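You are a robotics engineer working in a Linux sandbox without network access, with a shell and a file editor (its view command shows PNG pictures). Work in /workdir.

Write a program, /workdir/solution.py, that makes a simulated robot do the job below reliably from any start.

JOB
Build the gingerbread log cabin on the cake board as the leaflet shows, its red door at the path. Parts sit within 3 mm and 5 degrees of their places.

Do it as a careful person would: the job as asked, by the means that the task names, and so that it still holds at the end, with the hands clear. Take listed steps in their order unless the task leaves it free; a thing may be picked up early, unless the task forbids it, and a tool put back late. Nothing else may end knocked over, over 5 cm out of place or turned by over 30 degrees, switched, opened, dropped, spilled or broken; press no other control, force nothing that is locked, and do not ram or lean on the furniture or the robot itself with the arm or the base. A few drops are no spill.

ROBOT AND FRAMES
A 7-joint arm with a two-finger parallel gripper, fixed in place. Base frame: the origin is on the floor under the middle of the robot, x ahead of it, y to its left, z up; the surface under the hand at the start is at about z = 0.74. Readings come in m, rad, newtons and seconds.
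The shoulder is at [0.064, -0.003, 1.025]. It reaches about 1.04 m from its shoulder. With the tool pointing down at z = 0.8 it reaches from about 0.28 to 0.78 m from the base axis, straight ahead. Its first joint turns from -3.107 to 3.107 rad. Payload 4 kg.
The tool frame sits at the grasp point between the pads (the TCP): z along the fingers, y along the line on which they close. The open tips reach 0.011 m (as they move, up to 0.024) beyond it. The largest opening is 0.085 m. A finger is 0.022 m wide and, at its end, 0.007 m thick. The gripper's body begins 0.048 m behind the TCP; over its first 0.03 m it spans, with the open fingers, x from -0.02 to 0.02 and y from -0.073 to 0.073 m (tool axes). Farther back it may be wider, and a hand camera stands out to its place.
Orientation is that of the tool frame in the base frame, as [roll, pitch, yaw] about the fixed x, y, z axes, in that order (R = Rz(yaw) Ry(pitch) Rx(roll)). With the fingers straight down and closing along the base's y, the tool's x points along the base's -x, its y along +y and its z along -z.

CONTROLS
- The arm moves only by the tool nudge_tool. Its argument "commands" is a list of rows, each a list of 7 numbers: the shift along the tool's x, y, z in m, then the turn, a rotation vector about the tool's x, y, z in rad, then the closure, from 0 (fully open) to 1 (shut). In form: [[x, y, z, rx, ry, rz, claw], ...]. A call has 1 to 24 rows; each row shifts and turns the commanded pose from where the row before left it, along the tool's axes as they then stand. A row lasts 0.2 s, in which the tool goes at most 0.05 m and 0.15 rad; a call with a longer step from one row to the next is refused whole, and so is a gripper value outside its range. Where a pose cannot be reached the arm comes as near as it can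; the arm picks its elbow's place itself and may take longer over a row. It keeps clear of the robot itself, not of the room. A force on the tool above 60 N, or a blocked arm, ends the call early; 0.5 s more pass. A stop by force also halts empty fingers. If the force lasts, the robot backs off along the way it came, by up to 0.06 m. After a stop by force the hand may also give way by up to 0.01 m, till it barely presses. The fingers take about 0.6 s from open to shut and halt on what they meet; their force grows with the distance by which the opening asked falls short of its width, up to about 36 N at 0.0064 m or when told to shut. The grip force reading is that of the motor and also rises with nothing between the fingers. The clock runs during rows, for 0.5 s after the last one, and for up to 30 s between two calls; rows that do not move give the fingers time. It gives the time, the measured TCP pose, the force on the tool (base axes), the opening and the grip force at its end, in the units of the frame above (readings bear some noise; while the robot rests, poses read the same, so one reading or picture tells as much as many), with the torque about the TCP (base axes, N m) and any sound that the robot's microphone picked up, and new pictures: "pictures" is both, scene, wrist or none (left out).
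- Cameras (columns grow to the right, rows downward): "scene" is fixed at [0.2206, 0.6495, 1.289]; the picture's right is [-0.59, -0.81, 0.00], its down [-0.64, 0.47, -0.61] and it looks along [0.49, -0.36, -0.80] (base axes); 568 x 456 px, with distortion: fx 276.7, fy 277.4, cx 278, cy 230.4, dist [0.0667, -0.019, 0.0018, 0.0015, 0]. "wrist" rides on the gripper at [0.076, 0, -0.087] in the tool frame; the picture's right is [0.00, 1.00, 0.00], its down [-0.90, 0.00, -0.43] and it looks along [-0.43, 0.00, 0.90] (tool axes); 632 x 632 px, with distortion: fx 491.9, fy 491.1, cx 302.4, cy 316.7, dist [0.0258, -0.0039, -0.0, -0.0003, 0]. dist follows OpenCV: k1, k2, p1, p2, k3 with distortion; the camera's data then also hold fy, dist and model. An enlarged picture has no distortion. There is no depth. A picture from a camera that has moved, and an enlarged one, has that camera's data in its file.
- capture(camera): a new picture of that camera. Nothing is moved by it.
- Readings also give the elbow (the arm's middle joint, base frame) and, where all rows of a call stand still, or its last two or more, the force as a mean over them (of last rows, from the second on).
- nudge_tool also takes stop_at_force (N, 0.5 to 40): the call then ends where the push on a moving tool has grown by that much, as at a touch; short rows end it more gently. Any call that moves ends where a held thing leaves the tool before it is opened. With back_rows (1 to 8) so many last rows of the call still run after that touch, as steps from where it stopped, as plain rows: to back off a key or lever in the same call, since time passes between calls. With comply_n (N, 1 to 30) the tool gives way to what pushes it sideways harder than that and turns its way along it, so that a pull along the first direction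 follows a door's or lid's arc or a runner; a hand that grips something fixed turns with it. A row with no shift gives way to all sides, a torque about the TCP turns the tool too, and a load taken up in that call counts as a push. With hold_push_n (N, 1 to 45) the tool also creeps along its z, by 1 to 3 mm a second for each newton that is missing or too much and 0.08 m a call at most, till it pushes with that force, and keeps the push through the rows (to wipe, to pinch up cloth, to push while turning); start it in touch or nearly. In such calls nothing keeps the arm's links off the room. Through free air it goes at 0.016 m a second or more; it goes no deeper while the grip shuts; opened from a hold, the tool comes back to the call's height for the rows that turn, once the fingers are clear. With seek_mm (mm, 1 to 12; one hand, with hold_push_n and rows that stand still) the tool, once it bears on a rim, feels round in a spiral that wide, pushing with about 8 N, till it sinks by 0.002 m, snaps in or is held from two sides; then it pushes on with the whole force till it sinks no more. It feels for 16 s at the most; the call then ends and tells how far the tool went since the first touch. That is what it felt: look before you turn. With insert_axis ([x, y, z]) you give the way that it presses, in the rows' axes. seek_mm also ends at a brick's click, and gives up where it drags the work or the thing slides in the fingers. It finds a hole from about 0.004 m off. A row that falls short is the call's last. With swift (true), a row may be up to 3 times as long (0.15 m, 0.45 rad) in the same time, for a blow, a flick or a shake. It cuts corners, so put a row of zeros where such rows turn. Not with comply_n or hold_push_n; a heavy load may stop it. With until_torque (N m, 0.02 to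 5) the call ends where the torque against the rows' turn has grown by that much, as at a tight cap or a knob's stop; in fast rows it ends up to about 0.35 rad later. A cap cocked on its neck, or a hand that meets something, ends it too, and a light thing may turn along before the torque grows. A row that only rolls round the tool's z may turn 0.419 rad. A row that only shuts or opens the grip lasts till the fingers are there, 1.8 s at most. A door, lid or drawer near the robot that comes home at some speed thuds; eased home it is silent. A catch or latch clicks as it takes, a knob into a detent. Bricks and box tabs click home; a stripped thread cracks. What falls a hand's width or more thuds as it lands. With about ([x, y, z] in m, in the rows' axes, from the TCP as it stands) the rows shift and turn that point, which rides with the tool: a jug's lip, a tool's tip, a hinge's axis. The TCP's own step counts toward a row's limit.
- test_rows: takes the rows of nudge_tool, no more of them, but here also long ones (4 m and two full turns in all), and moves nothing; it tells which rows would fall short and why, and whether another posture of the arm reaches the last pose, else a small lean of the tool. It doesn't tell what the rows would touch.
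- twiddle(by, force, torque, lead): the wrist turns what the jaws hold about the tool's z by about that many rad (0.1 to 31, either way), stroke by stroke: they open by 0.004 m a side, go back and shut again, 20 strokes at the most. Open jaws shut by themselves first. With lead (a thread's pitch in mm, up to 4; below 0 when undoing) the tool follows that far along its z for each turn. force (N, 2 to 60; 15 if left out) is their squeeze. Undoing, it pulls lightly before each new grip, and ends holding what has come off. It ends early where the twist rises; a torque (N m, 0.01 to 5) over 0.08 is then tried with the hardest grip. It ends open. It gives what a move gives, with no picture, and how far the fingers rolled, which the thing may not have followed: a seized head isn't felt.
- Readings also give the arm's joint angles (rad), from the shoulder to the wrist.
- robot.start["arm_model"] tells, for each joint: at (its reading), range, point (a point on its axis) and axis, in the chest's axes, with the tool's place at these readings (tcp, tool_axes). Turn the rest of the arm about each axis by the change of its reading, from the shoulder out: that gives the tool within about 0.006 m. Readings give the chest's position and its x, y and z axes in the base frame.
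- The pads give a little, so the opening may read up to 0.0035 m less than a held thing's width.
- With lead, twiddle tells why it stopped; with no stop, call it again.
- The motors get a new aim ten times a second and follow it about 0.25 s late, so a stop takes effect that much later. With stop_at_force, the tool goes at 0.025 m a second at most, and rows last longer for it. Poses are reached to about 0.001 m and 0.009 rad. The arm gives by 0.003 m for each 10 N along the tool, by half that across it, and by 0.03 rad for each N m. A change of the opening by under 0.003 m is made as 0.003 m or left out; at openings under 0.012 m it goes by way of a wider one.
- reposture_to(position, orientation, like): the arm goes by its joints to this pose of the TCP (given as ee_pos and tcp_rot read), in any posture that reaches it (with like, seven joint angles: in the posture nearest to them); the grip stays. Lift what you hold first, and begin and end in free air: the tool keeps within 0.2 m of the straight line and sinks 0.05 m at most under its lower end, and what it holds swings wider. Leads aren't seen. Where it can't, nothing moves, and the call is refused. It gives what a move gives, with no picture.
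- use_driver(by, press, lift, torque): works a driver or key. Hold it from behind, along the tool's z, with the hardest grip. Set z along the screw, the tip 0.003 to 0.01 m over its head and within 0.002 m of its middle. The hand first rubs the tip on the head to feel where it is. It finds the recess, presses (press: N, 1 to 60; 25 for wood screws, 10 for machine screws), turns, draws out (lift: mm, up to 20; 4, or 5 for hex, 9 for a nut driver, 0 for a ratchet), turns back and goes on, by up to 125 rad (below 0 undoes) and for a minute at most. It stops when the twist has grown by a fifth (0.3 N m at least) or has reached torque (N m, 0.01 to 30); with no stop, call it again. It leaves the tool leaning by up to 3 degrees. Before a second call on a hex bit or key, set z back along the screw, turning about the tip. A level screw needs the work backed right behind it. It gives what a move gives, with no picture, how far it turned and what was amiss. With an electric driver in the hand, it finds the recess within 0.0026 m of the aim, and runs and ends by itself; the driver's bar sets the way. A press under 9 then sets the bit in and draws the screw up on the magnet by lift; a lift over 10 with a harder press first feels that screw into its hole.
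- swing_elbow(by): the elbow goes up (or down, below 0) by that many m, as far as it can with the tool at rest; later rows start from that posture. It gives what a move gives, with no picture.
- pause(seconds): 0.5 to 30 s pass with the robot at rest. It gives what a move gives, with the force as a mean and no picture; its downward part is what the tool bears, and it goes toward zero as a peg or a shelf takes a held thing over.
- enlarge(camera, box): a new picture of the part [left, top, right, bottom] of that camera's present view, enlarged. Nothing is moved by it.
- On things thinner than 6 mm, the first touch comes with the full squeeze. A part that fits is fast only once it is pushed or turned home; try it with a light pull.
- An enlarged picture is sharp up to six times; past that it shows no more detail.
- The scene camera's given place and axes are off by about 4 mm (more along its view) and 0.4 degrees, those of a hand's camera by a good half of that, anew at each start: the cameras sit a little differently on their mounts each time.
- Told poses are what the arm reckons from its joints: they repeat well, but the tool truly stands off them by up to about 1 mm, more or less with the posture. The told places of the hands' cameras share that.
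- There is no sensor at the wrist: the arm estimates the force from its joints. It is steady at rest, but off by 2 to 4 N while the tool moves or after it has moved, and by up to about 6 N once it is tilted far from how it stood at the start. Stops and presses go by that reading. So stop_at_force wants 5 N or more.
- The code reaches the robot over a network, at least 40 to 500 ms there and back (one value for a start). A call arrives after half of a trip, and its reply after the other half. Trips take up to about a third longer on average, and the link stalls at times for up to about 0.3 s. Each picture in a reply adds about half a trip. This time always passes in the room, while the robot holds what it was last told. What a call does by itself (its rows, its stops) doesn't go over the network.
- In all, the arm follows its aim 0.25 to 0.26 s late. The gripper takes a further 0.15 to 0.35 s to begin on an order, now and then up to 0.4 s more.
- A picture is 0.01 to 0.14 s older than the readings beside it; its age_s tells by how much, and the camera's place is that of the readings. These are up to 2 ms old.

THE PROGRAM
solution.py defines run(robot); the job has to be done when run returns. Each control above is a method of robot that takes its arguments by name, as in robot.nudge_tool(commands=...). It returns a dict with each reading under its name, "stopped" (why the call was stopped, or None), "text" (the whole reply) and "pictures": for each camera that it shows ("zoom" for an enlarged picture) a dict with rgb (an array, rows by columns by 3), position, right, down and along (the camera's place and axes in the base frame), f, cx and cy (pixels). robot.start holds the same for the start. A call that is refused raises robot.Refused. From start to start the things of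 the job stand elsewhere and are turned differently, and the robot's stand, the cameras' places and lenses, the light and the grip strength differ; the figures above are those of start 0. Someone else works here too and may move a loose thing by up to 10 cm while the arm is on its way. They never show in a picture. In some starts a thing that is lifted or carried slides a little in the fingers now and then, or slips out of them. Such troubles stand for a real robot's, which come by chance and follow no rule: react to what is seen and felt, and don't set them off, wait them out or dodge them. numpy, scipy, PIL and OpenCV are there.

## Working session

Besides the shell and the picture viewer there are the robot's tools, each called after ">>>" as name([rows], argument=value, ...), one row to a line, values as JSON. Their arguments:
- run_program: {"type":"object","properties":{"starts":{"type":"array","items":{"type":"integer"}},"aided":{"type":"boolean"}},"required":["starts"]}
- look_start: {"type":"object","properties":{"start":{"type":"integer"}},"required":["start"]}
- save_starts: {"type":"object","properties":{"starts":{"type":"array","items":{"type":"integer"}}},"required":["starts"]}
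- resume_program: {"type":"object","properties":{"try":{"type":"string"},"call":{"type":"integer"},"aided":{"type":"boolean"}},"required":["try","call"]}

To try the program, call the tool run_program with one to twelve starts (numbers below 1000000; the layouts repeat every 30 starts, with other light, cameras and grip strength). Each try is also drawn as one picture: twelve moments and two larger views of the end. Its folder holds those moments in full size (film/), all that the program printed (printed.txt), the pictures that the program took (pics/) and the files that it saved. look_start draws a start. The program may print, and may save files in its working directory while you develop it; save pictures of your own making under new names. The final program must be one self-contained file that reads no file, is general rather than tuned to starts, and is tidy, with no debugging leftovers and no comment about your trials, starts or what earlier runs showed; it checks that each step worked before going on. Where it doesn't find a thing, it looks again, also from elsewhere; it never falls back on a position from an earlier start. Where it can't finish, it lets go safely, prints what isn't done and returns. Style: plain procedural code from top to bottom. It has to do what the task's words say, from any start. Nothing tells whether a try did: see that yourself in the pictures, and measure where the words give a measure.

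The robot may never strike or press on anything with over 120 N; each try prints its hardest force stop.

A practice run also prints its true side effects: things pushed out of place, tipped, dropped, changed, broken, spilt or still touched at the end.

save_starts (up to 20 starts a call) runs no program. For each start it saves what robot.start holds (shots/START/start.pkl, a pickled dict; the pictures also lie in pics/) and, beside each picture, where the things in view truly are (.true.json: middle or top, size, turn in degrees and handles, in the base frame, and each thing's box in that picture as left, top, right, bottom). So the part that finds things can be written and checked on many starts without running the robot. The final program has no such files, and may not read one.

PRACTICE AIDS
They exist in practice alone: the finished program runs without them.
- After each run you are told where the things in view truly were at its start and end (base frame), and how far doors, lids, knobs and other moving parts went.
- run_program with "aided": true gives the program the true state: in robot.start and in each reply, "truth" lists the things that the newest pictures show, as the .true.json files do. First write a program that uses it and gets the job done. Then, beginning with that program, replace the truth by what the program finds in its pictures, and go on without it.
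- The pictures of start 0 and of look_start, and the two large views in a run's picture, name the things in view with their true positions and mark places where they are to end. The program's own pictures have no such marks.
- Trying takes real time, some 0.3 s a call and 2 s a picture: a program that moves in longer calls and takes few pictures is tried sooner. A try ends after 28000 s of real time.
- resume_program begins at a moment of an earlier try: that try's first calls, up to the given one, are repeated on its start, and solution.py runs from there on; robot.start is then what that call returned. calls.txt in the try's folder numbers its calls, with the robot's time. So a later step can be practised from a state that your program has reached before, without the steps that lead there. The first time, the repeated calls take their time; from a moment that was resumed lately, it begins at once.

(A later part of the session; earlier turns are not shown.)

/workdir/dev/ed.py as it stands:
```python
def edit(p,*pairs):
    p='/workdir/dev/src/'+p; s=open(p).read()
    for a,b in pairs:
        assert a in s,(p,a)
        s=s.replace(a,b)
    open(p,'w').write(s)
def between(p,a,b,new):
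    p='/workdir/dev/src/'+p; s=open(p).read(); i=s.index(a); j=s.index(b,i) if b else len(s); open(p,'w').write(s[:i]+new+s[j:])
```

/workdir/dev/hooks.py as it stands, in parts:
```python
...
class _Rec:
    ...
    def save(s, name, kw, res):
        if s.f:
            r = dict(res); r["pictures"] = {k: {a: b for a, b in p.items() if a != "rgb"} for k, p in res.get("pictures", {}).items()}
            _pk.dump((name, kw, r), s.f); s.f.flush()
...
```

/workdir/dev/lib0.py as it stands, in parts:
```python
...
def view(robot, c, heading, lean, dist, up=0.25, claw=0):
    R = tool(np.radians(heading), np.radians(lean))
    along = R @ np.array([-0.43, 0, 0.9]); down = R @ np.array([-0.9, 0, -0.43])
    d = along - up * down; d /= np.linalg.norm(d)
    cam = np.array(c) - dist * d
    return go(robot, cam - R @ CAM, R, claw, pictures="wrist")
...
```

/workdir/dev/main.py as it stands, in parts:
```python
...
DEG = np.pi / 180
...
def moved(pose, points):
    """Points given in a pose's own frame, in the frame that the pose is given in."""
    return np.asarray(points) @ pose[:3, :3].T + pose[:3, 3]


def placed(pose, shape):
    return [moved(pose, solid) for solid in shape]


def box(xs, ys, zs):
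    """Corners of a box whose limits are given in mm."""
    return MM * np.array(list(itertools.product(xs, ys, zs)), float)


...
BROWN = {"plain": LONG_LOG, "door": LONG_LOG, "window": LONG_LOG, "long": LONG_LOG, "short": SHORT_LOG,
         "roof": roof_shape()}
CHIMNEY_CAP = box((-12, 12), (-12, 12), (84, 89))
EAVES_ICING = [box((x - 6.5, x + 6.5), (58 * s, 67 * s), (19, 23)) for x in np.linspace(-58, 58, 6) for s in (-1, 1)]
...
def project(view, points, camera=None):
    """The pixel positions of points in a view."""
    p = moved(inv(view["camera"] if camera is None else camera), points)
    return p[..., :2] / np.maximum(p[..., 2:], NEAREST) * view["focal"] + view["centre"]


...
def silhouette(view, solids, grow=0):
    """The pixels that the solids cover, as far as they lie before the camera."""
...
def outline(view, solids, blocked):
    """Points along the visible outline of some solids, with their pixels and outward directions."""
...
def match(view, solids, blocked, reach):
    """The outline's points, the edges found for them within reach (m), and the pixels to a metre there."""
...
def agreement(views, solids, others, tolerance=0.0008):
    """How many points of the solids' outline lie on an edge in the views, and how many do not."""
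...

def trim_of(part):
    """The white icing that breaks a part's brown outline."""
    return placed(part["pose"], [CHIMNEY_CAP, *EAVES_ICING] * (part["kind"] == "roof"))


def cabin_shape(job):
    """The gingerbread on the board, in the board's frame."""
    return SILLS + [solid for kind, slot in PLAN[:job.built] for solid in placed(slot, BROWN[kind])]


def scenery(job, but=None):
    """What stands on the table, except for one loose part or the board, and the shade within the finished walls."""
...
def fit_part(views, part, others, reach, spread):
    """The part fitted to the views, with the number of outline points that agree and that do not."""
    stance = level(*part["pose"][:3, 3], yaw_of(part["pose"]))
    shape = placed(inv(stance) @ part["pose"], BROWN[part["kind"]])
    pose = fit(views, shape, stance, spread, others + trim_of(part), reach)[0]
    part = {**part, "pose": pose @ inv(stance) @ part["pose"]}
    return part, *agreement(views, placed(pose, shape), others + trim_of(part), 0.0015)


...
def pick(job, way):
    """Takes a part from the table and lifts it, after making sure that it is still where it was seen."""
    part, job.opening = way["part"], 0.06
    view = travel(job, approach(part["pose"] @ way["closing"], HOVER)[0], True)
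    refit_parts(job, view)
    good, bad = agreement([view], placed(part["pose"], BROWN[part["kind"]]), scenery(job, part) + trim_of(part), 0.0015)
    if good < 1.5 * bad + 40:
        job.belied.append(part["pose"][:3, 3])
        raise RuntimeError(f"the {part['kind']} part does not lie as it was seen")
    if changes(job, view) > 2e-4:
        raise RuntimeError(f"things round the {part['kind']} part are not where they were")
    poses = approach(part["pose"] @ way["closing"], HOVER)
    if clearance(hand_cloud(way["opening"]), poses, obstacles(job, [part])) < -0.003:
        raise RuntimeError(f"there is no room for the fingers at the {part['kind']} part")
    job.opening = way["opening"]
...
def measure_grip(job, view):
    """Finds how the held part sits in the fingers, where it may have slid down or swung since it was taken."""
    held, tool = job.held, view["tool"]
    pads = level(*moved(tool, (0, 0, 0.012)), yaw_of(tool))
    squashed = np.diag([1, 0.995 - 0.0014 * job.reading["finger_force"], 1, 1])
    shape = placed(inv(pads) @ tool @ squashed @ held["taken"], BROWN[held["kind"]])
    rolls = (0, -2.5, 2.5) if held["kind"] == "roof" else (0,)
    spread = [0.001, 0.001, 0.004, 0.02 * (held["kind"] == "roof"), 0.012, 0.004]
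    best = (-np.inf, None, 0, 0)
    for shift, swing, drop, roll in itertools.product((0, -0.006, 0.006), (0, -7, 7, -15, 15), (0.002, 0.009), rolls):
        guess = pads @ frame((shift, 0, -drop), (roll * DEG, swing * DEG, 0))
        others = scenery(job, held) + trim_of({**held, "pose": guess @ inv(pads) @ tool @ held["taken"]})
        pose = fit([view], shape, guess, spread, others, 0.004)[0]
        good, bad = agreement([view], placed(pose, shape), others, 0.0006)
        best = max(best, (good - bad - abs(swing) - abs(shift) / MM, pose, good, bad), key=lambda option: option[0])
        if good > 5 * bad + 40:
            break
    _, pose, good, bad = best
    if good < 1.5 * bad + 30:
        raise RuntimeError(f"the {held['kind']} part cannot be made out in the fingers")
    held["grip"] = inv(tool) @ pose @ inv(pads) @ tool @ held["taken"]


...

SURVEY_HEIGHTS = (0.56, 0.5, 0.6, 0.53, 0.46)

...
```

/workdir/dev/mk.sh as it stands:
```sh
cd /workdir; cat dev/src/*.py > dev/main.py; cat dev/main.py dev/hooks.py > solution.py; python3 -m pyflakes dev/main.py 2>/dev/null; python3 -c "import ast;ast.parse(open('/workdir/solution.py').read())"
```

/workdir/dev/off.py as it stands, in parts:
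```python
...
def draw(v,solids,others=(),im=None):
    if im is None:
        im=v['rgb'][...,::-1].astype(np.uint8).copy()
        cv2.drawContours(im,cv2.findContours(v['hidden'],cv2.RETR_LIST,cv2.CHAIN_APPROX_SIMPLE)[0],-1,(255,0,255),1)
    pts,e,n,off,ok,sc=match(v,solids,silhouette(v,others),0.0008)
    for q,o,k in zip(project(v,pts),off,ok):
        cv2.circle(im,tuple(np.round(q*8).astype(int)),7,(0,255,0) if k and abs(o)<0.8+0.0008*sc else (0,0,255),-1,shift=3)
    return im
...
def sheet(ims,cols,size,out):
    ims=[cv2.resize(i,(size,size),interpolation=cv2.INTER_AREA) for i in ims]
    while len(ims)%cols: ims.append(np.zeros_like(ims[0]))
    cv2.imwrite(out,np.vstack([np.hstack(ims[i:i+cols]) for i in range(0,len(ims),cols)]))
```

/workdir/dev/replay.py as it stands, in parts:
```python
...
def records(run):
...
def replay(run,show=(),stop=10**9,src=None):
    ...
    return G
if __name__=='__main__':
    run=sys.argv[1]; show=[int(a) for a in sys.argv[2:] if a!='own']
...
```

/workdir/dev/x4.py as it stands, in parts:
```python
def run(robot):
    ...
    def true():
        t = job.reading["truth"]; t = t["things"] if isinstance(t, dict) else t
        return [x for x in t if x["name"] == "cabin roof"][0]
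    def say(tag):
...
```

View /workdir/dev/a.png

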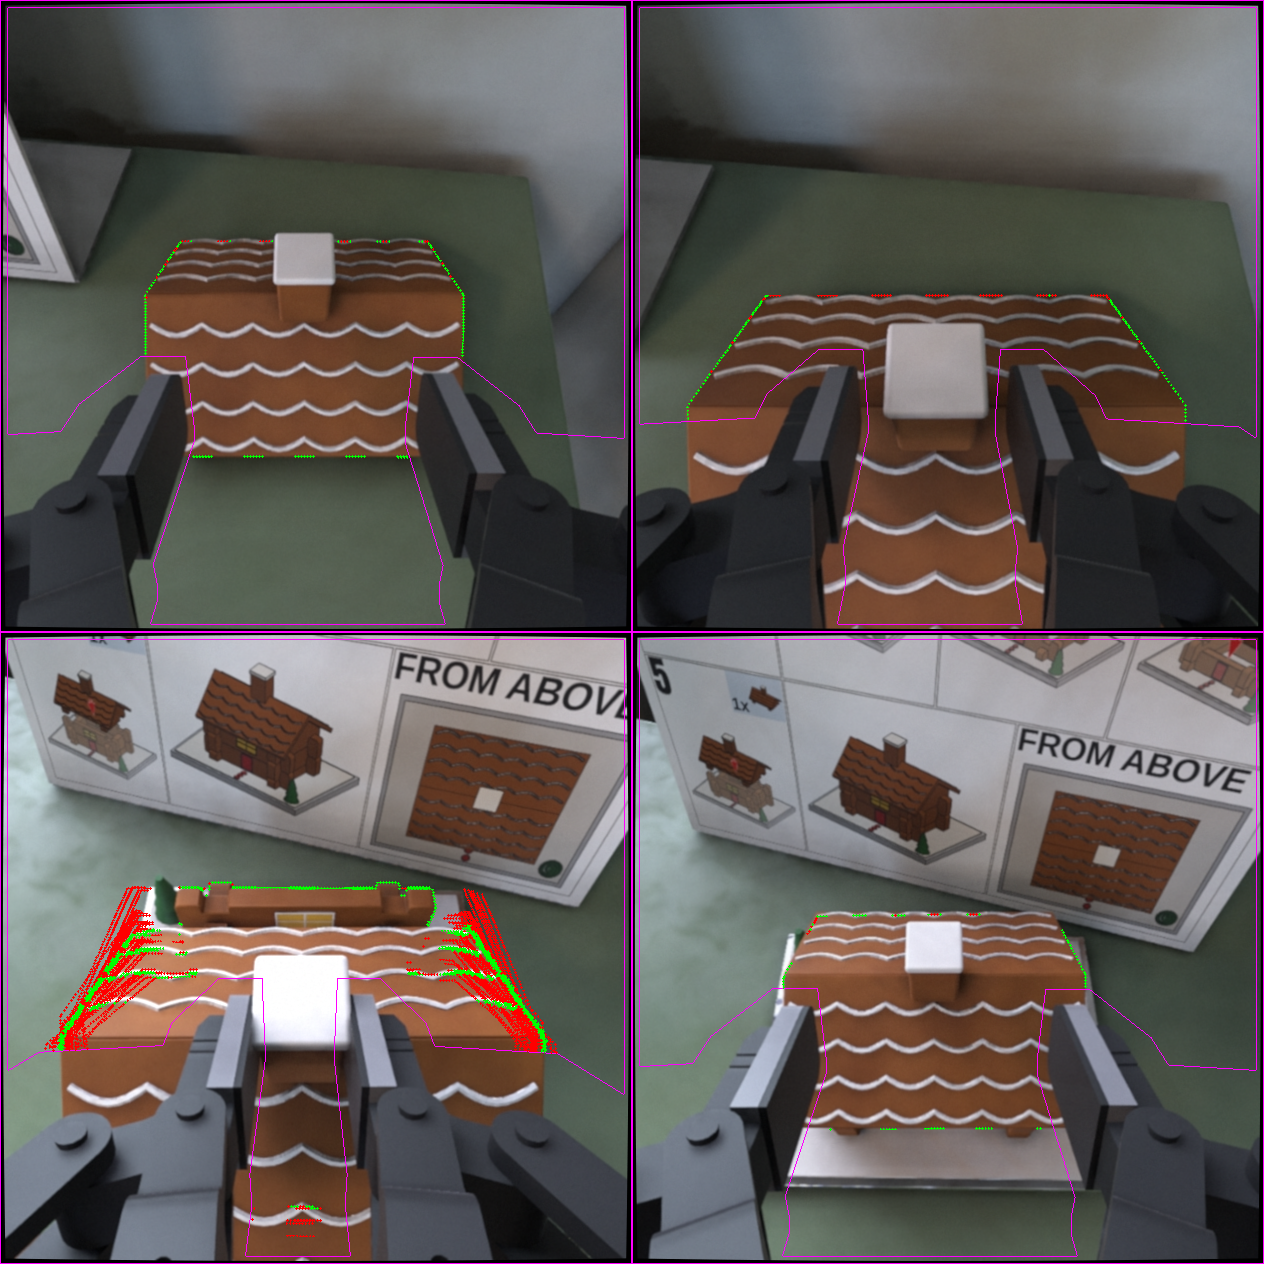

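```bash
cd /workdir && cat > dev/t45.py <<'EOF'
"""roof checks over recorded runs: best good/bad for each kind of check"""
import sys; sys.path.insert(0,'/workdir/dev')
from replay import *
from multiprocessing import Pool
def one(run):
    try: G=replay(run)
    except Exception as e: return run,str(e),None
    out={}
    for fn,ks,solids,others,r in G['CHECKS']:
        if len(solids)==5:
            key=(fn,tuple(ks))
            if key not in out or r[0]-r[1]>out[key][0][0]-out[key][0][1]: out[key]=(r,solids,others)
    ims=[]
    for (fn,ks),(r,solids,others) in out.items():
        if len(ks)==1 and ks[0]>25: ims.append(draw(G['VIEWS'][ks[0]],solids,others))
    return run,'  '.join(f"{fn[:7]}{ks[0] if len(ks)==1 else '*'}:{r[0]}/{r[1]}" for (fn,ks),(r,_,_) in out.items()),ims
if __name__=='__main__':
    runs=[r for a in sys.argv[1:] for r in sorted(glob.glob(f'/workdir/runs/{a}'))]
    allims=[]
    with Pool(min(len(runs),os.cpu_count())) as p:
        for run,text,ims in p.imap(one,runs):
            print(run[14:],text,flush=True)
            if ims: allims+=ims[-3:]
    if len(allims)<=12: sheet(allims,3,500,'/workdir/dev/a.png')
EOF
nproc; time python3 dev/t45.py 043_start217 039_start37 039_start67 2>&1 | tail
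```

```text
2
043_start217 fit_par*:185/81  fit_par10:136/6  fit_par35:149/8  pick35:149/8  fit_par36:106/42  measure37:91/15  fit_par38:84/1
039_start37 fit_par*:207/58  fit_par10:140/2
039_start67 fit_par*:221/40  fit_par10:129/2
DIVERGED at 58
DIVERGED at 58
The cabin is built.
real	0m20.931s
user	0m33.473s
sys	0m0.885s
```

View /workdir/dev/a.png

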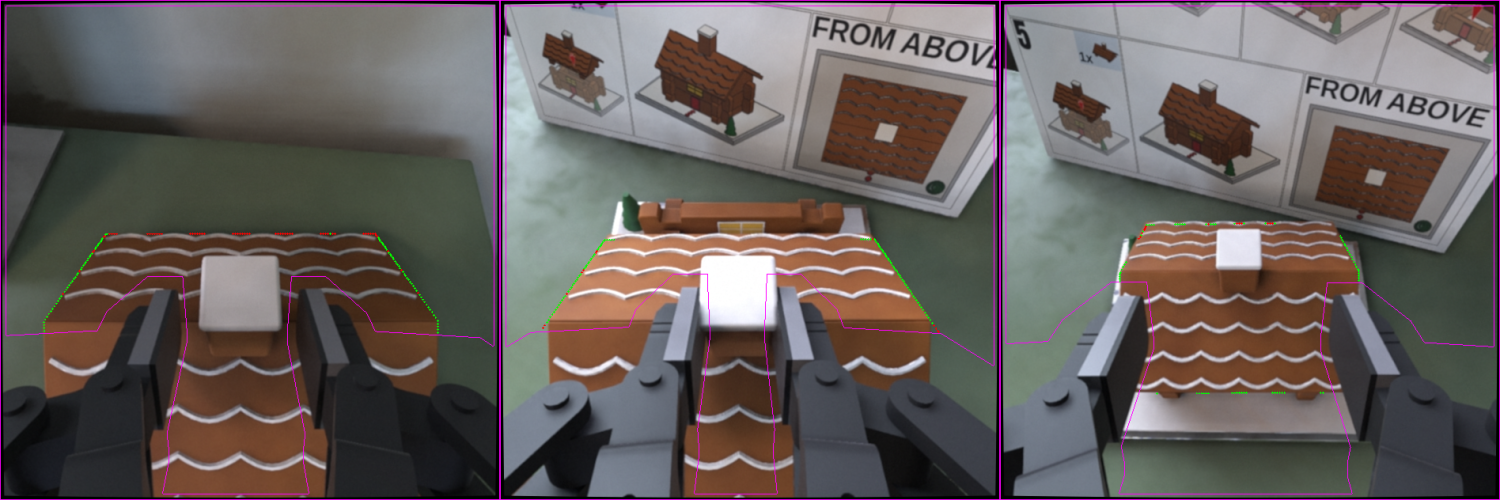

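```bash
cd /workdir && cat > dev/t46.py <<'EOF'
import sys; sys.path.insert(0,'/workdir/dev')
from replay import *
G=replay('/workdir/runs/043_start217',(),93)
rows=[]
for fn,ks,solids,others,r in G['CHECKS']:
    if len(solids)==5 and ks==[36]:
        v=G['VIEWS'][36]; x0,y0,x1,y1=110,275,310,335; s=7
        im=(255*(v['rgb'][y0:y1,x0:x1,::-1]/255)**0.6).astype(np.uint8); im=cv2.resize(im,None,fx=s,fy=s,interpolation=cv2.INTER_NEAREST)
        red=cv2.resize(np.uint8(np.clip(v['red'][y0:y1,x0:x1]*400+60,0,255)),None,fx=s,fy=s,interpolation=cv2.INTER_NEAREST)
        red=np.dstack([red]*3); red[...,2][red[...,0]>160]=255
        pts,e,n,off,ok,sc=match(v,solids,silhouette(v,others),0.0015)
        for I in (im,red):
            for q,o,k in zip(project(v,pts),off,ok):
                cv2.circle(I,tuple(np.round((q-(x0,y0)+0.5)*s).astype(int)),3,(0,255,0) if k and abs(o)<0.8+0.0015*sc else (255,0,0),-1)
        rows=[im,red]; print(r, v['camera'][:3,3])
cv2.imwrite('/workdir/dev/a.png',np.vstack(rows))
EOF
python3 dev/t46.py
```

```text
(np.int64(106), np.int64(42)) [0.9 0.  0.9]
```

View /workdir/dev/a.png

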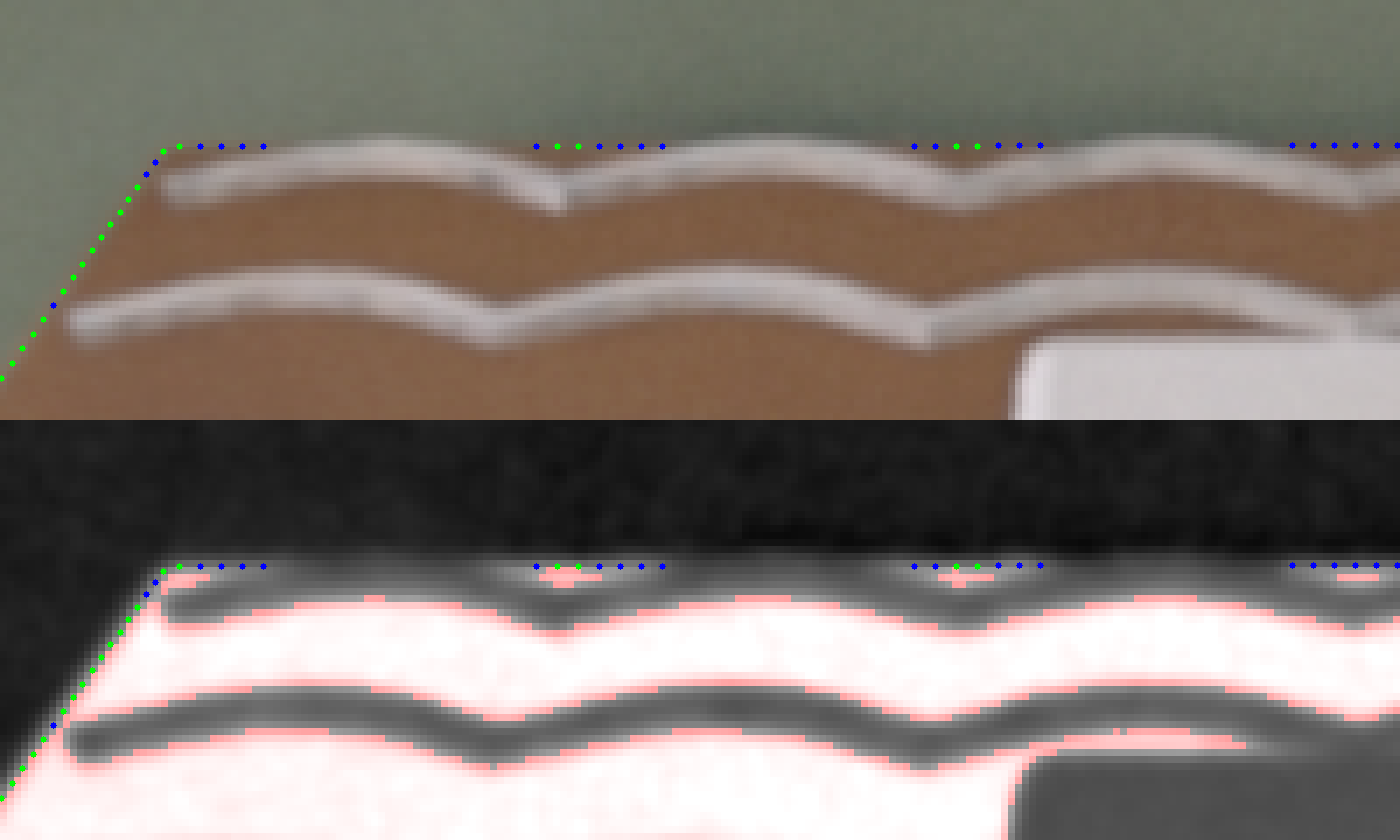

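```bash
cd /workdir && cat > dev/t47.py <<'EOF'
"""roof checks over recorded runs with the present code"""
import sys; sys.path.insert(0,'/workdir/dev')
from replay import *
import io,contextlib
from multiprocessing import Pool
def one(run):
    try:
        with contextlib.redirect_stdout(io.StringIO()): G=replay(run)
    except Exception as e: return run,repr(e)
    out={}
    for fn,ks,solids,others,r in G['CHECKS']:
        if len(solids)==5: out.setdefault((fn,tuple(ks)),[]).append((r[0]-r[1],r,solids[-1].mean(0)))
    t=records(run)[0][2].get('truth'); err=''
    T=[x for _,_,r in records(run)[:14] if r.get('truth') for x in (r['truth']['things'] if isinstance(r['truth'],dict) else r['truth']) if x['name']=='cabin roof']
    s=[]
    for (fn,ks),L in out.items():
        L.sort(key=lambda o:-o[0]); r=L[0][1]
        if len(ks)>1 and not s:
            s.append(f"survey {r[0]}/{r[1]} (2nd {L[1][1][0]}/{L[1][1][1]}) err {np.linalg.norm(L[0][2][:2]-T[0]['centre'][:2])*1000 if T else -1:.1f} |")
        elif len(ks)>1 or ks[0]>24: s.append(f"{fn[:3]}{ks[0] if len(ks)==1 else '*'}:{r[0]}/{r[1]}")
    return run,' '.join(s)
if __name__=='__main__':
    runs=[r for a in sys.argv[1:] for r in sorted(glob.glob(f'/workdir/runs/{a}'))]
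    with Pool(2) as p:
        for run,text in p.imap(one,runs): print(run[14:],text,flush=True)
EOF
export OMP_NUM_THREADS=1 OPENBLAS_NUM_THREADS=1
time python3 dev/t47.py 043_start217 '030_start*' 038_start25 038_start55 039_start37 039_start67 > dev/p0.txt 2>&1
python3 - <<'EOF'
import sys; sys.path.insert(0,'/workdir/dev')
from ed import *
between('e_survey.py','def trim_of(part):','def cabin_shape','''def trim_of(part, views):
    """The white icing that breaks a roof's brown outline. Seen at a glancing angle, it hides the whole far eave."""
    if part["kind"] != "roof":
        return []
    _, y, z = moved(inv(part["pose"]), [view["camera"][:3, 3] for view in views]).T
    far_eave = [box((-72, 72), (58 * s, 67 * s), (19, 23)) for s in (-1, 1)
                if np.all(np.arctan2(z - 0.02, 0.063 - s * y) < 63 * DEG)]
    return placed(part["pose"], [CHIMNEY_CAP, *EAVES_ICING, *far_eave])


''')
edit('e_survey.py',('others + trim_of(part), reach','others + trim_of(part, views), reach'),('others + trim_of(part), 0.0015','others + trim_of(part, views), 0.0015'))
edit('h_handle.py',('''    good, bad = agreement([view], placed(part["pose"], BROWN[part["kind"]]), scenery(job, part) + trim_of(part), 0.0015)
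''','''    others = scenery(job, part) + trim_of(part, [view])
    good, bad = agreement([view], placed(part["pose"], BROWN[part["kind"]]), others, 0.0015)
'''),('''tool @ held["taken"]})''','''tool @ held["taken"]}, [view])'''))
EOF
sh dev/mk.sh; cp dev/good_040.py solution.py; grep -n "trim_of" dev/main.py; cat dev/p0.txt
```

```text
Still running in the background as job /tmp/bash_jobs.1000/762a77492c48 (pid 11609).
```

```bash
cd /workdir && export OMP_NUM_THREADS=1 OPENBLAS_NUM_THREADS=1; time python3 dev/t47.py 043_start217 '030_start*' 038_start25 038_start55 039_start37 039_start67 > dev/p1.txt 2>&1; cat dev/p1.txt
```

```text
Still running in the background as job /tmp/bash_jobs.1000/3e231c881b4f (pid 11634).
```

```bash
cd /workdir; kill -- -$(cat /tmp/bash_jobs.1000/3e231c881b4f/pid); kill -- -$(cat /tmp/bash_jobs.1000/762a77492c48/pid); sleep 1; cat dev/p0.txt; echo ---; cat dev/p1.txt; grep -n "trim_of" dev/src/*.py; ps aux --sort=-%cpu | head -5 | cut -c1-150; free -g | head -2
```

```text
043_start217 survey 185/81 (2nd 58/198) err 1.8 | fit35:149/8 pic35:149/8 fit36:106/42 mea37:91/15 fit38:84/1
030_start100 survey 241/79 (2nd 61/271) err 2.1 | fit35:200/0 pic35:200/0 fit36:199/1 mea37:115/4 fit38:176/4
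030_start101 survey 214/40 (2nd 66/199) err 0.7 | fit42:207/0 pic42:207/0 fit43:192/1 mea44:117/0 fit45:176/0
030_start90 survey 233/93 (2nd 55/273) err 1.6 | fit35:198/1 pic35:198/1 fit36:198/0 mea37:123/4 fit38:171/1
030_start91 survey 304/95 (2nd 88/300) err 1.1 | fit37:204/0 pic37:204/0 fit38:194/0 mea39:125/1 fit40:179/0
030_start92 survey 188/75 (2nd 71/185) err 1.7 | fit36:201/0 pic36:201/0 fit37:16/190 fit*:254/65 fit46:204/1 pic46:204/1 fit47:203/0 mea48:121/1 fit49:178/1
030_start93 survey 217/63 (2nd 100/192) err 2.4 | fit36:198/1 pic36:198/1 fit37:180/0 mea38:107/1 mea39:105/0 mea40:101/2 mea41:101/2 fit42:174/1
030_start94 survey 203/86 (2nd 68/218) err 2.9 | fit*:257/89 fit35:130/15 fit37:72/4 fit49:200/3 pic49:200/3 fit50:202/1 mea51:128/4 fit52:160/16
030_start95 survey 246/90 (2nd 54/302) err 2.2 | fit25:74/3 fit37:207/0 pic37:207/0 fit38:229/3 mea39:141/6 fit40:168/10
030_start96 survey 248/44 (2nd 45/262) err 0.7 | fit35:203/0 pic35:203/0 fit36:205/0 mea37:122/0 mea38:123/1 fit39:181/0
030_start97 survey 162/96 (2nd 61/205) err 0.3 | fit35:145/14 pic35:145/14 fit36:92/60 fit*:191/116 fit45:149/15 pic45:149/15 fit46:133/17 mea47:87/24 fit48:78/9
030_start98 survey 117/48 (2nd 62/99) err 2.0 | fit36:164/16 pic36:164/16 fit37:206/1 mea38:148/2 fit39:142/4
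030_start99 survey 266/55 (2nd 91/203) err 0.3 | fit35:216/0 pic35:216/0 fit36:216/0 mea37:120/1 fit38:191/2
038_start25 survey 167/84 (2nd 51/194) err 2.7 | fit38:192/18 pic38:192/18 fit39:206/2 fit40:199/0 pic40:199/0 fit41:208/1 mea42:125/4 fit43:166/17
038_start55 survey 158/92 (2nd 58/184) err 4.1 | fit38:198/14 pic38:198/14 fit39:204/2 fit40:201/0 pic40:201/0 fit41:200/1 mea42:115/8 fit43:165/17
039_start37 survey 207/58 (2nd 70/194) err 0.4 |
---
043_start217 survey 185/81 (2nd 58/198) err 1.8 | fit35:149/8 pic35:149/8 fit36:106/42 mea37:91/15 fit38:84/1
030_start100 survey 241/79 (2nd 61/271) err 2.1 | fit35:200/0 pic35:200/0 fit36:199/1 mea37:115/4 fit38:176/4
030_start101 survey 214/40 (2nd 66/199) err 0.7 | fit42:207/0 pic42:207/0 fit43:192/1 mea44:117/0 fit45:176/0
030_start90 survey 233/93 (2nd 55/273) err 1.6 | fit35:198/1 pic35:198/1 fit36:198/0 mea37:123/4 fit38:171/1
dev/src/e_survey.py:113:def trim_of(part):
dev/src/e_survey.py:137:    pose = fit(views, shape, stance, spread, others + trim_of(part), reach)[0]
dev/src/e_survey.py:139:    return part, *agreement(views, placed(pose, shape), others + trim_of(part), 0.0015)
dev/src/h_handle.py:169:    good, bad = agreement([view], placed(part["pose"], BROWN[part["kind"]]), scenery(job, part) + trim_of(part), 0.0015)
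dev/src/h_handle.py:207:        others = scenery(job, held) + trim_of({**held, "pose": guess @ inv(pads) @ tool @ held["taken"]})
USER       PID %CPU %MEM    VSZ   RSS TTY      STAT START   TIME COMMAND
agent    11638 30.8  0.0      0     0 ?        Z    18:24   3:31 [python3.13] <defunct>
agent    11637 27.4  0.0      0     0 ?        Z    18:24   3:08 [python3.13] <defunct>
agent    11614  9.5  0.0      0     0 ?        Z    18:15   2:00 [python3.13] <defunct>
root        50  3.6  0.0      0     0 ?        S    13:30  11:17 [kswapd0]
               total        used        free      shared  buff/cache   available
Mem:               3           0           3           0           0           3
```

```bash
cd /workdir && export OMP_NUM_THREADS=1 OPENBLAS_NUM_THREADS=1
sed -i 's/with Pool(2) as p/with Pool(2,maxtasksperchild=1) as p/' dev/t47.py
python3 - <<'EOF'
import sys; sys.path.insert(0,'/workdir/dev')
from ed import *
between('e_survey.py','def trim_of(part):','def cabin_shape','''def trim_of(part, views):
    """The white icing that breaks a roof's brown outline. Seen at a glancing angle, it hides the whole far eave."""
    if part["kind"] != "roof":
        return []
    _, y, z = moved(inv(part["pose"]), [view["camera"][:3, 3] for view in views]).T
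    far_eave = [box((-72, 72), (58 * s, 67 * s), (19, 23)) for s in (-1, 1)
                if np.all(np.arctan2(z - 0.02, 0.063 - s * y) < 63 * DEG)]
    return placed(part["pose"], [CHIMNEY_CAP, *EAVES_ICING, *far_eave])


''')
edit('e_survey.py',('others + trim_of(part), reach','others + trim_of(part, views), reach'),('others + trim_of(part), 0.0015','others + trim_of(part, views), 0.0015'))
edit('h_handle.py',('''    good, bad = agreement([view], placed(part["pose"], BROWN[part["kind"]]), scenery(job, part) + trim_of(part), 0.0015)
''','''    others = scenery(job, part) + trim_of(part, [view])
    good, bad = agreement([view], placed(part["pose"], BROWN[part["kind"]]), others, 0.0015)
'''),('''tool @ held["taken"]})''','''tool @ held["taken"]}, [view])'''))
EOF
sh dev/mk.sh; cp dev/good_040.py solution.py; grep -n "trim_of" dev/main.py
time python3 dev/t47.py 043_start217 '030_start9[0-478]' 038_start25 038_start55 > dev/p1.txt 2>&1; cat dev/p1.txt
```

```text
541:def trim_of(part, views):
570:    pose = fit(views, shape, stance, spread, others + trim_of(part, views), reach)[0]
572:    return part, *agreement(views, placed(pose, shape), others + trim_of(part, views), 0.0015)
1175:    others = scenery(job, part) + trim_of(part, [view])
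1214:        others = scenery(job, held) + trim_of({**held, "pose": guess @ inv(pads) @ tool @ held["taken"]}, [view])
043_start217 survey 185/81 (2nd 58/198) err 1.8 | fit35:121/8 pic35:121/8 fit36:91/7 mea37:83/7 fit38:63/3
030_start90 survey 233/93 (2nd 55/273) err 1.6 | fit35:198/1 pic35:198/1 fit36:198/0 mea37:123/4 fit38:171/1
030_start91 survey 304/95 (2nd 88/300) err 1.1 | fit37:204/0 pic37:204/0 fit38:194/0 mea39:125/1 fit40:179/0
030_start92 survey 188/75 (2nd 71/185) err 1.7 | fit36:201/0 pic36:201/0 fit37:16/190 fit*:254/65 fit46:204/1 pic46:204/1 fit47:203/0 mea48:121/1 fit49:178/1
030_start93 survey 217/63 (2nd 100/192) err 2.4 | fit36:198/1 pic36:198/1 fit37:180/0 mea38:107/1 mea39:105/0 mea40:101/2 mea41:101/2 fit42:174/1
030_start94 survey 203/86 (2nd 68/218) err 2.9 | fit*:257/89 fit35:127/0 fit37:72/4 fit49:200/2 pic49:200/2 fit50:202/1 mea51:128/4 fit52:160/16
030_start97 survey 162/96 (2nd 61/205) err 0.3 | fit35:117/13 pic35:117/13 fit36:87/16
030_start98 survey 117/48 (2nd 62/99) err 2.0 | fit36:144/1 pic36:144/1 fit37:206/1 mea38:148/2 fit39:142/4
038_start25 survey 167/84 (2nd 51/194) err 2.7 | fit38:191/19 pic38:191/19 fit39:206/2 fit40:199/0 pic40:199/0 fit41:208/1 mea42:125/4 fit43:166/17
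038_start55 survey 158/92 (2nd 58/184) err 4.1 | fit38:198/14 pic38:198/14 fit39:204/2 fit40:201/0 pic40:201/0 fit41:200/1 mea42:115/8 fit43:165/17
real	1m15.754s
user	2m15.369s
sys	0m3.788s
```

```bash
cd /workdir && export OMP_NUM_THREADS=1 OPENBLAS_NUM_THREADS=1; cat > dev/t48.py <<'EOF'
import sys; sys.path.insert(0,'/workdir/dev')
from replay import *
tiles=[]
for run in sys.argv[1:]:
    G=replay('/workdir/runs/'+run,(),20)
    L=[c for c in G['CHECKS'] if len(c[2])==5 and len(c[1])>1]; fn,ks,solids,others,r=max(L,key=lambda c:c[4][0]-c[4][1])
    row=[]
    for k in ks:
        v=G['VIEWS'][k]; pts,e,n,off,ok,sc=match(v,solids,silhouette(v,others),0.0015)
        if len(pts)<10: continue
        c=project(v,np.vstack(solids)).mean(0); s=2; x0,y0=c-95
        im=cv2.warpAffine(np.uint8(255*(v['rgb'][...,::-1]/255)**0.7),np.array([[s,0,-x0*s],[0,s,-y0*s]]),(380,380))
        for q,o,k in zip(project(v,pts),off,ok): cv2.circle(im,tuple(np.round((q-(x0,y0))*s).astype(int)),1,(0,255,0) if k and abs(o)<0.8+0.0015*sc else (0,0,255),-1)
        row.append(im)
    tiles+=(row+[np.zeros_like(row[0])]*4)[:4]; print(run,r,len(row))
sheet(tiles,4,380,'/workdir/dev/a.png')
EOF
python3 dev/t48.py 030_start97 038_start55 030_start90
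```

```text
030_start97 (np.int64(162), np.int64(96)) 3
038_start55 (np.int64(158), np.int64(92)) 3
030_start90 (np.int64(233), np.int64(93)) 3
```

View /workdir/dev/a.png

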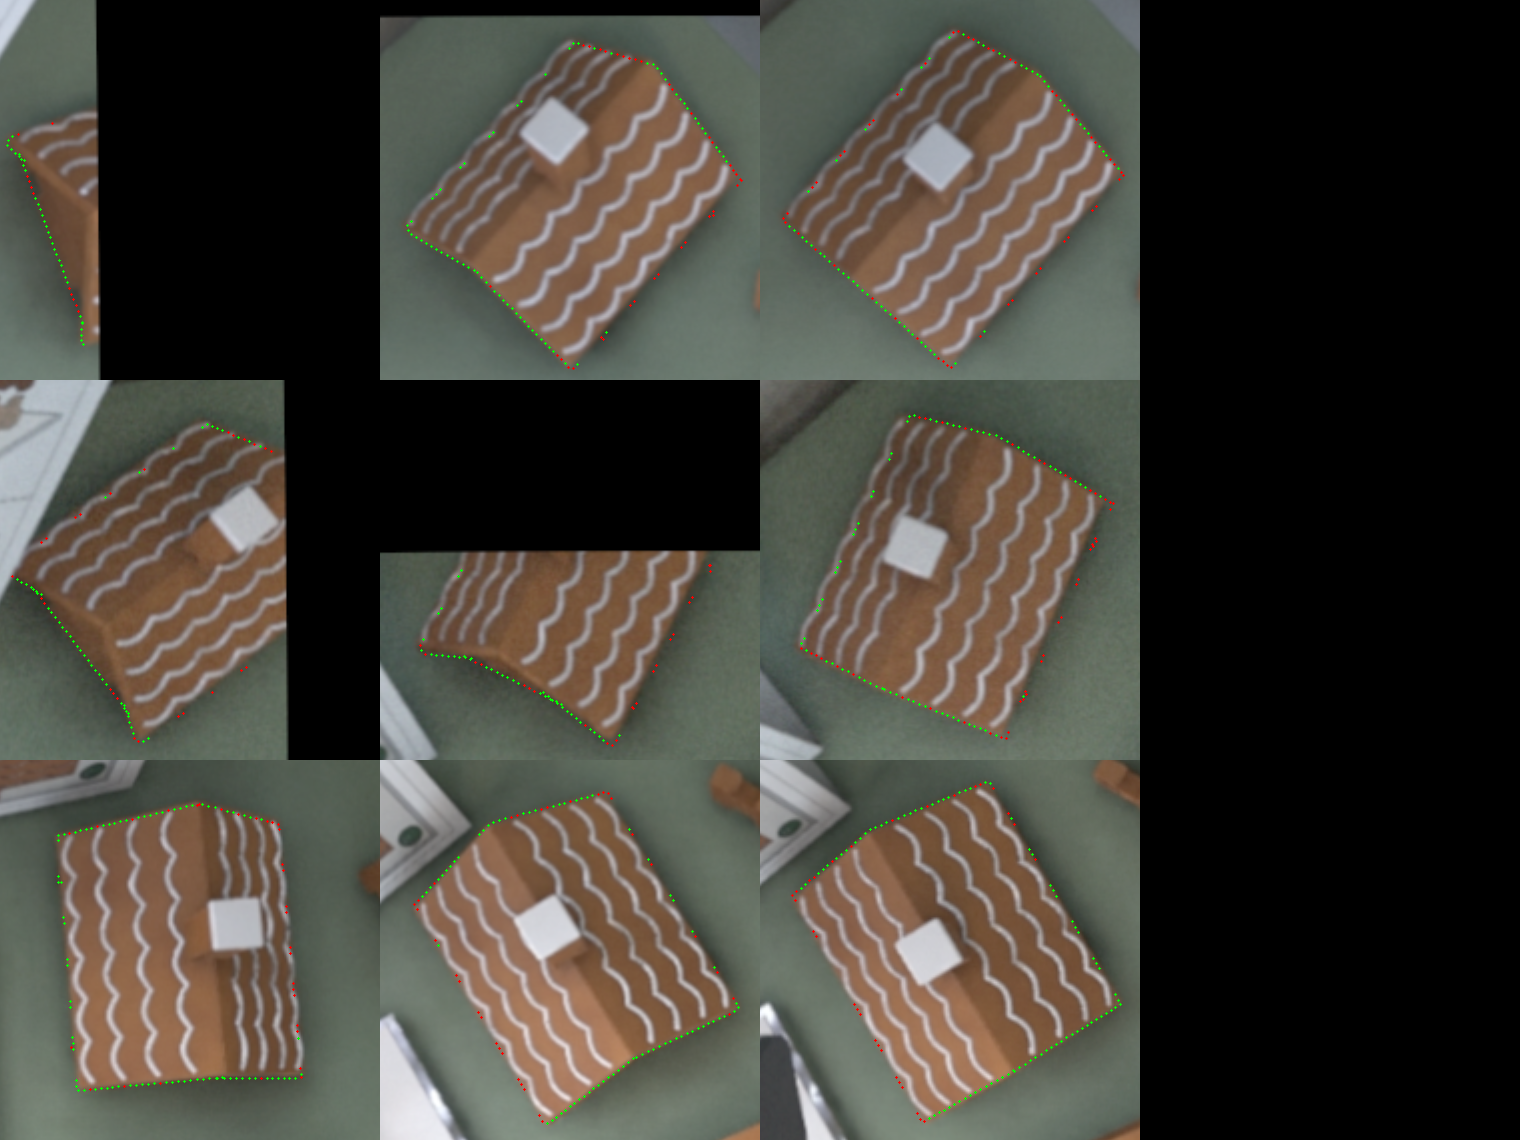

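```bash
cd /workdir && cat > dev/sheet.py <<'EOF'
from PIL import Image, ImageDraw
import glob,sys
run,a,b=sys.argv[1],int(sys.argv[2]),int(sys.argv[3]); cols=int(sys.argv[4]) if len(sys.argv)>4 else 8; size=1560//cols
fs=sorted(glob.glob(f'/workdir/runs/{run}/pics/*_wrist.png'))[a:b or None]
m=Image.new('RGB',(cols*size,size*((len(fs)+cols-1)//cols)))
for i,f in enumerate(fs):
    im=Image.open(f).resize((size,size)); ImageDraw.Draw(im).text((4,4),f.split('/')[-1][:3],fill=(255,255,0))
    m.paste(im,(size*(i%cols),size*(i//cols)))
m.save('/workdir/dev/a.png')
EOF
python3 dev/sheet.py 041_start212 22 0 8
```

```text
(no output)
```

View /workdir/dev/a.png

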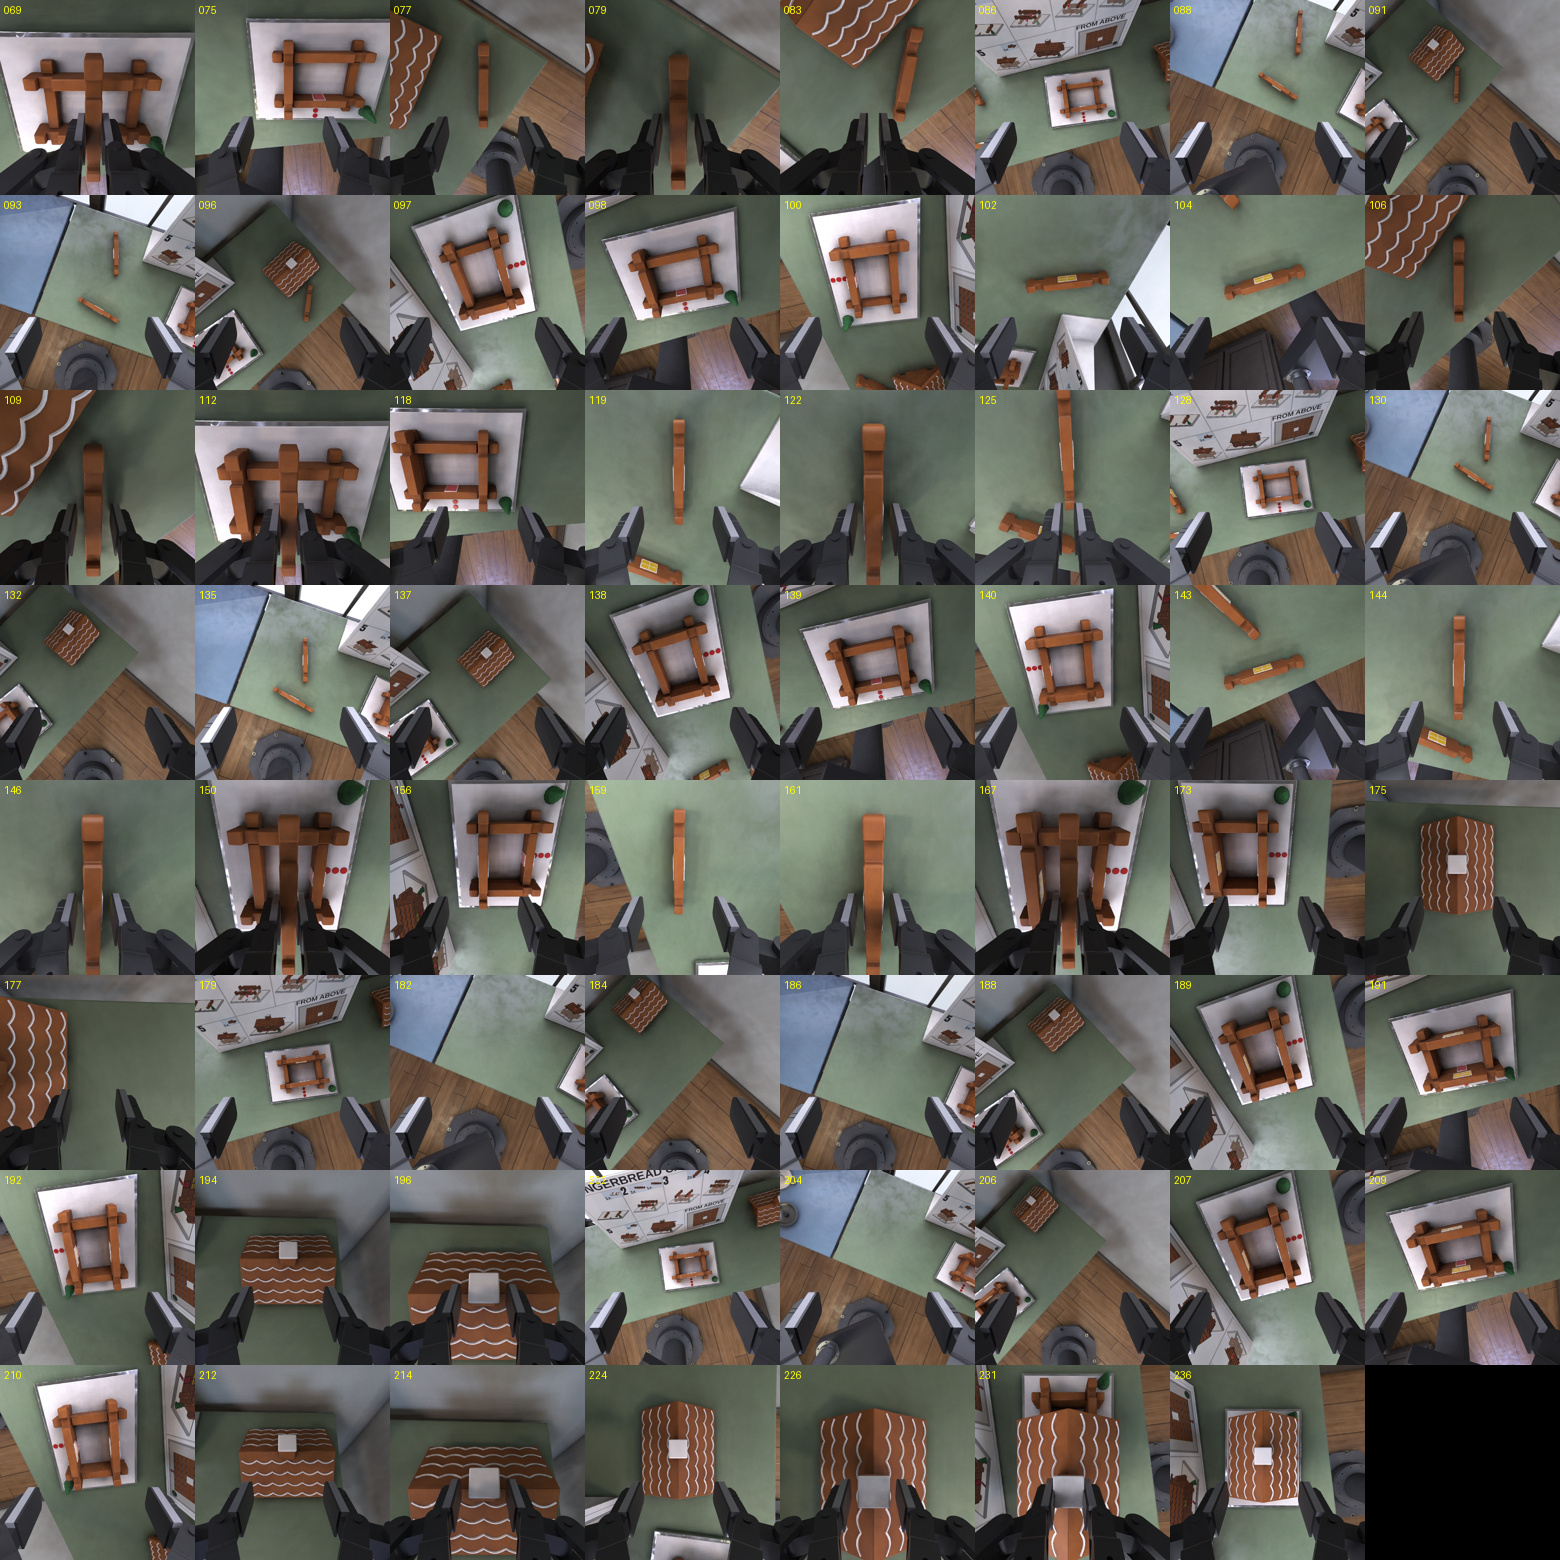

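```bash
cd /workdir && python3 - <<'EOF'
import sys; sys.path.insert(0,'/workdir/dev')
from ed import *
edit('i_run.py',('SURVEY_HEIGHTS = (0.56, 0.5, 0.6, 0.53, 0.46)','SURVEY_HEIGHTS = (0.56, 0.5, 0.6, 0.53, 0.46, 0.58, 0.48)  # one for each attempt at a part'))
EOF
sh dev/mk.sh; diff dev/good_040.py dev/main.py; awk 'length>120' dev/main.py
```

```text
541,543c541,548
< def trim_of(part):
<     """The white icing that breaks a part's brown outline."""
<     return placed(part["pose"], [CHIMNEY_CAP, *EAVES_ICING] * (part["kind"] == "roof"))
---
> def trim_of(part, views):
>     """The white icing that breaks a roof's brown outline. Seen at a glancing angle, it hides the whole far eave."""
>     if part["kind"] != "roof":
>         return []
>     _, y, z = moved(inv(part["pose"]), [view["camera"][:3, 3] for view in views]).T
>     far_eave = [box((-72, 72), (58 * s, 67 * s), (19, 23)) for s in (-1, 1)
>                 if np.all(np.arctan2(z - 0.02, 0.063 - s * y) < 63 * DEG)]
>     return placed(part["pose"], [CHIMNEY_CAP, *EAVES_ICING, *far_eave])
565c570
<     pose = fit(views, shape, stance, spread, others + trim_of(part), reach)[0]
---
>     pose = fit(views, shape, stance, spread, others + trim_of(part, views), reach)[0]
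567c572
<     return part, *agreement(views, placed(pose, shape), others + trim_of(part), 0.0015)
---
>     return part, *agreement(views, placed(pose, shape), others + trim_of(part, views), 0.0015)
1170c1175,1176
<     good, bad = agreement([view], placed(part["pose"], BROWN[part["kind"]]), scenery(job, part) + trim_of(part), 0.0015)
---
>     others = scenery(job, part) + trim_of(part, [view])
>     good, bad = agreement([view], placed(part["pose"], BROWN[part["kind"]]), others, 0.0015)
1208c1214
<         others = scenery(job, held) + trim_of({**held, "pose": guess @ inv(pads) @ tool @ held["taken"]})
---
>         others = scenery(job, held) + trim_of({**held, "pose": guess @ inv(pads) @ tool @ held["taken"]}, [view])
1373c1379
< SURVEY_HEIGHTS = (0.56, 0.5, 0.6, 0.53, 0.46)
---
> SURVEY_HEIGHTS = (0.56, 0.5, 0.6, 0.53, 0.46, 0.58, 0.48)  # one for each attempt at a part
```

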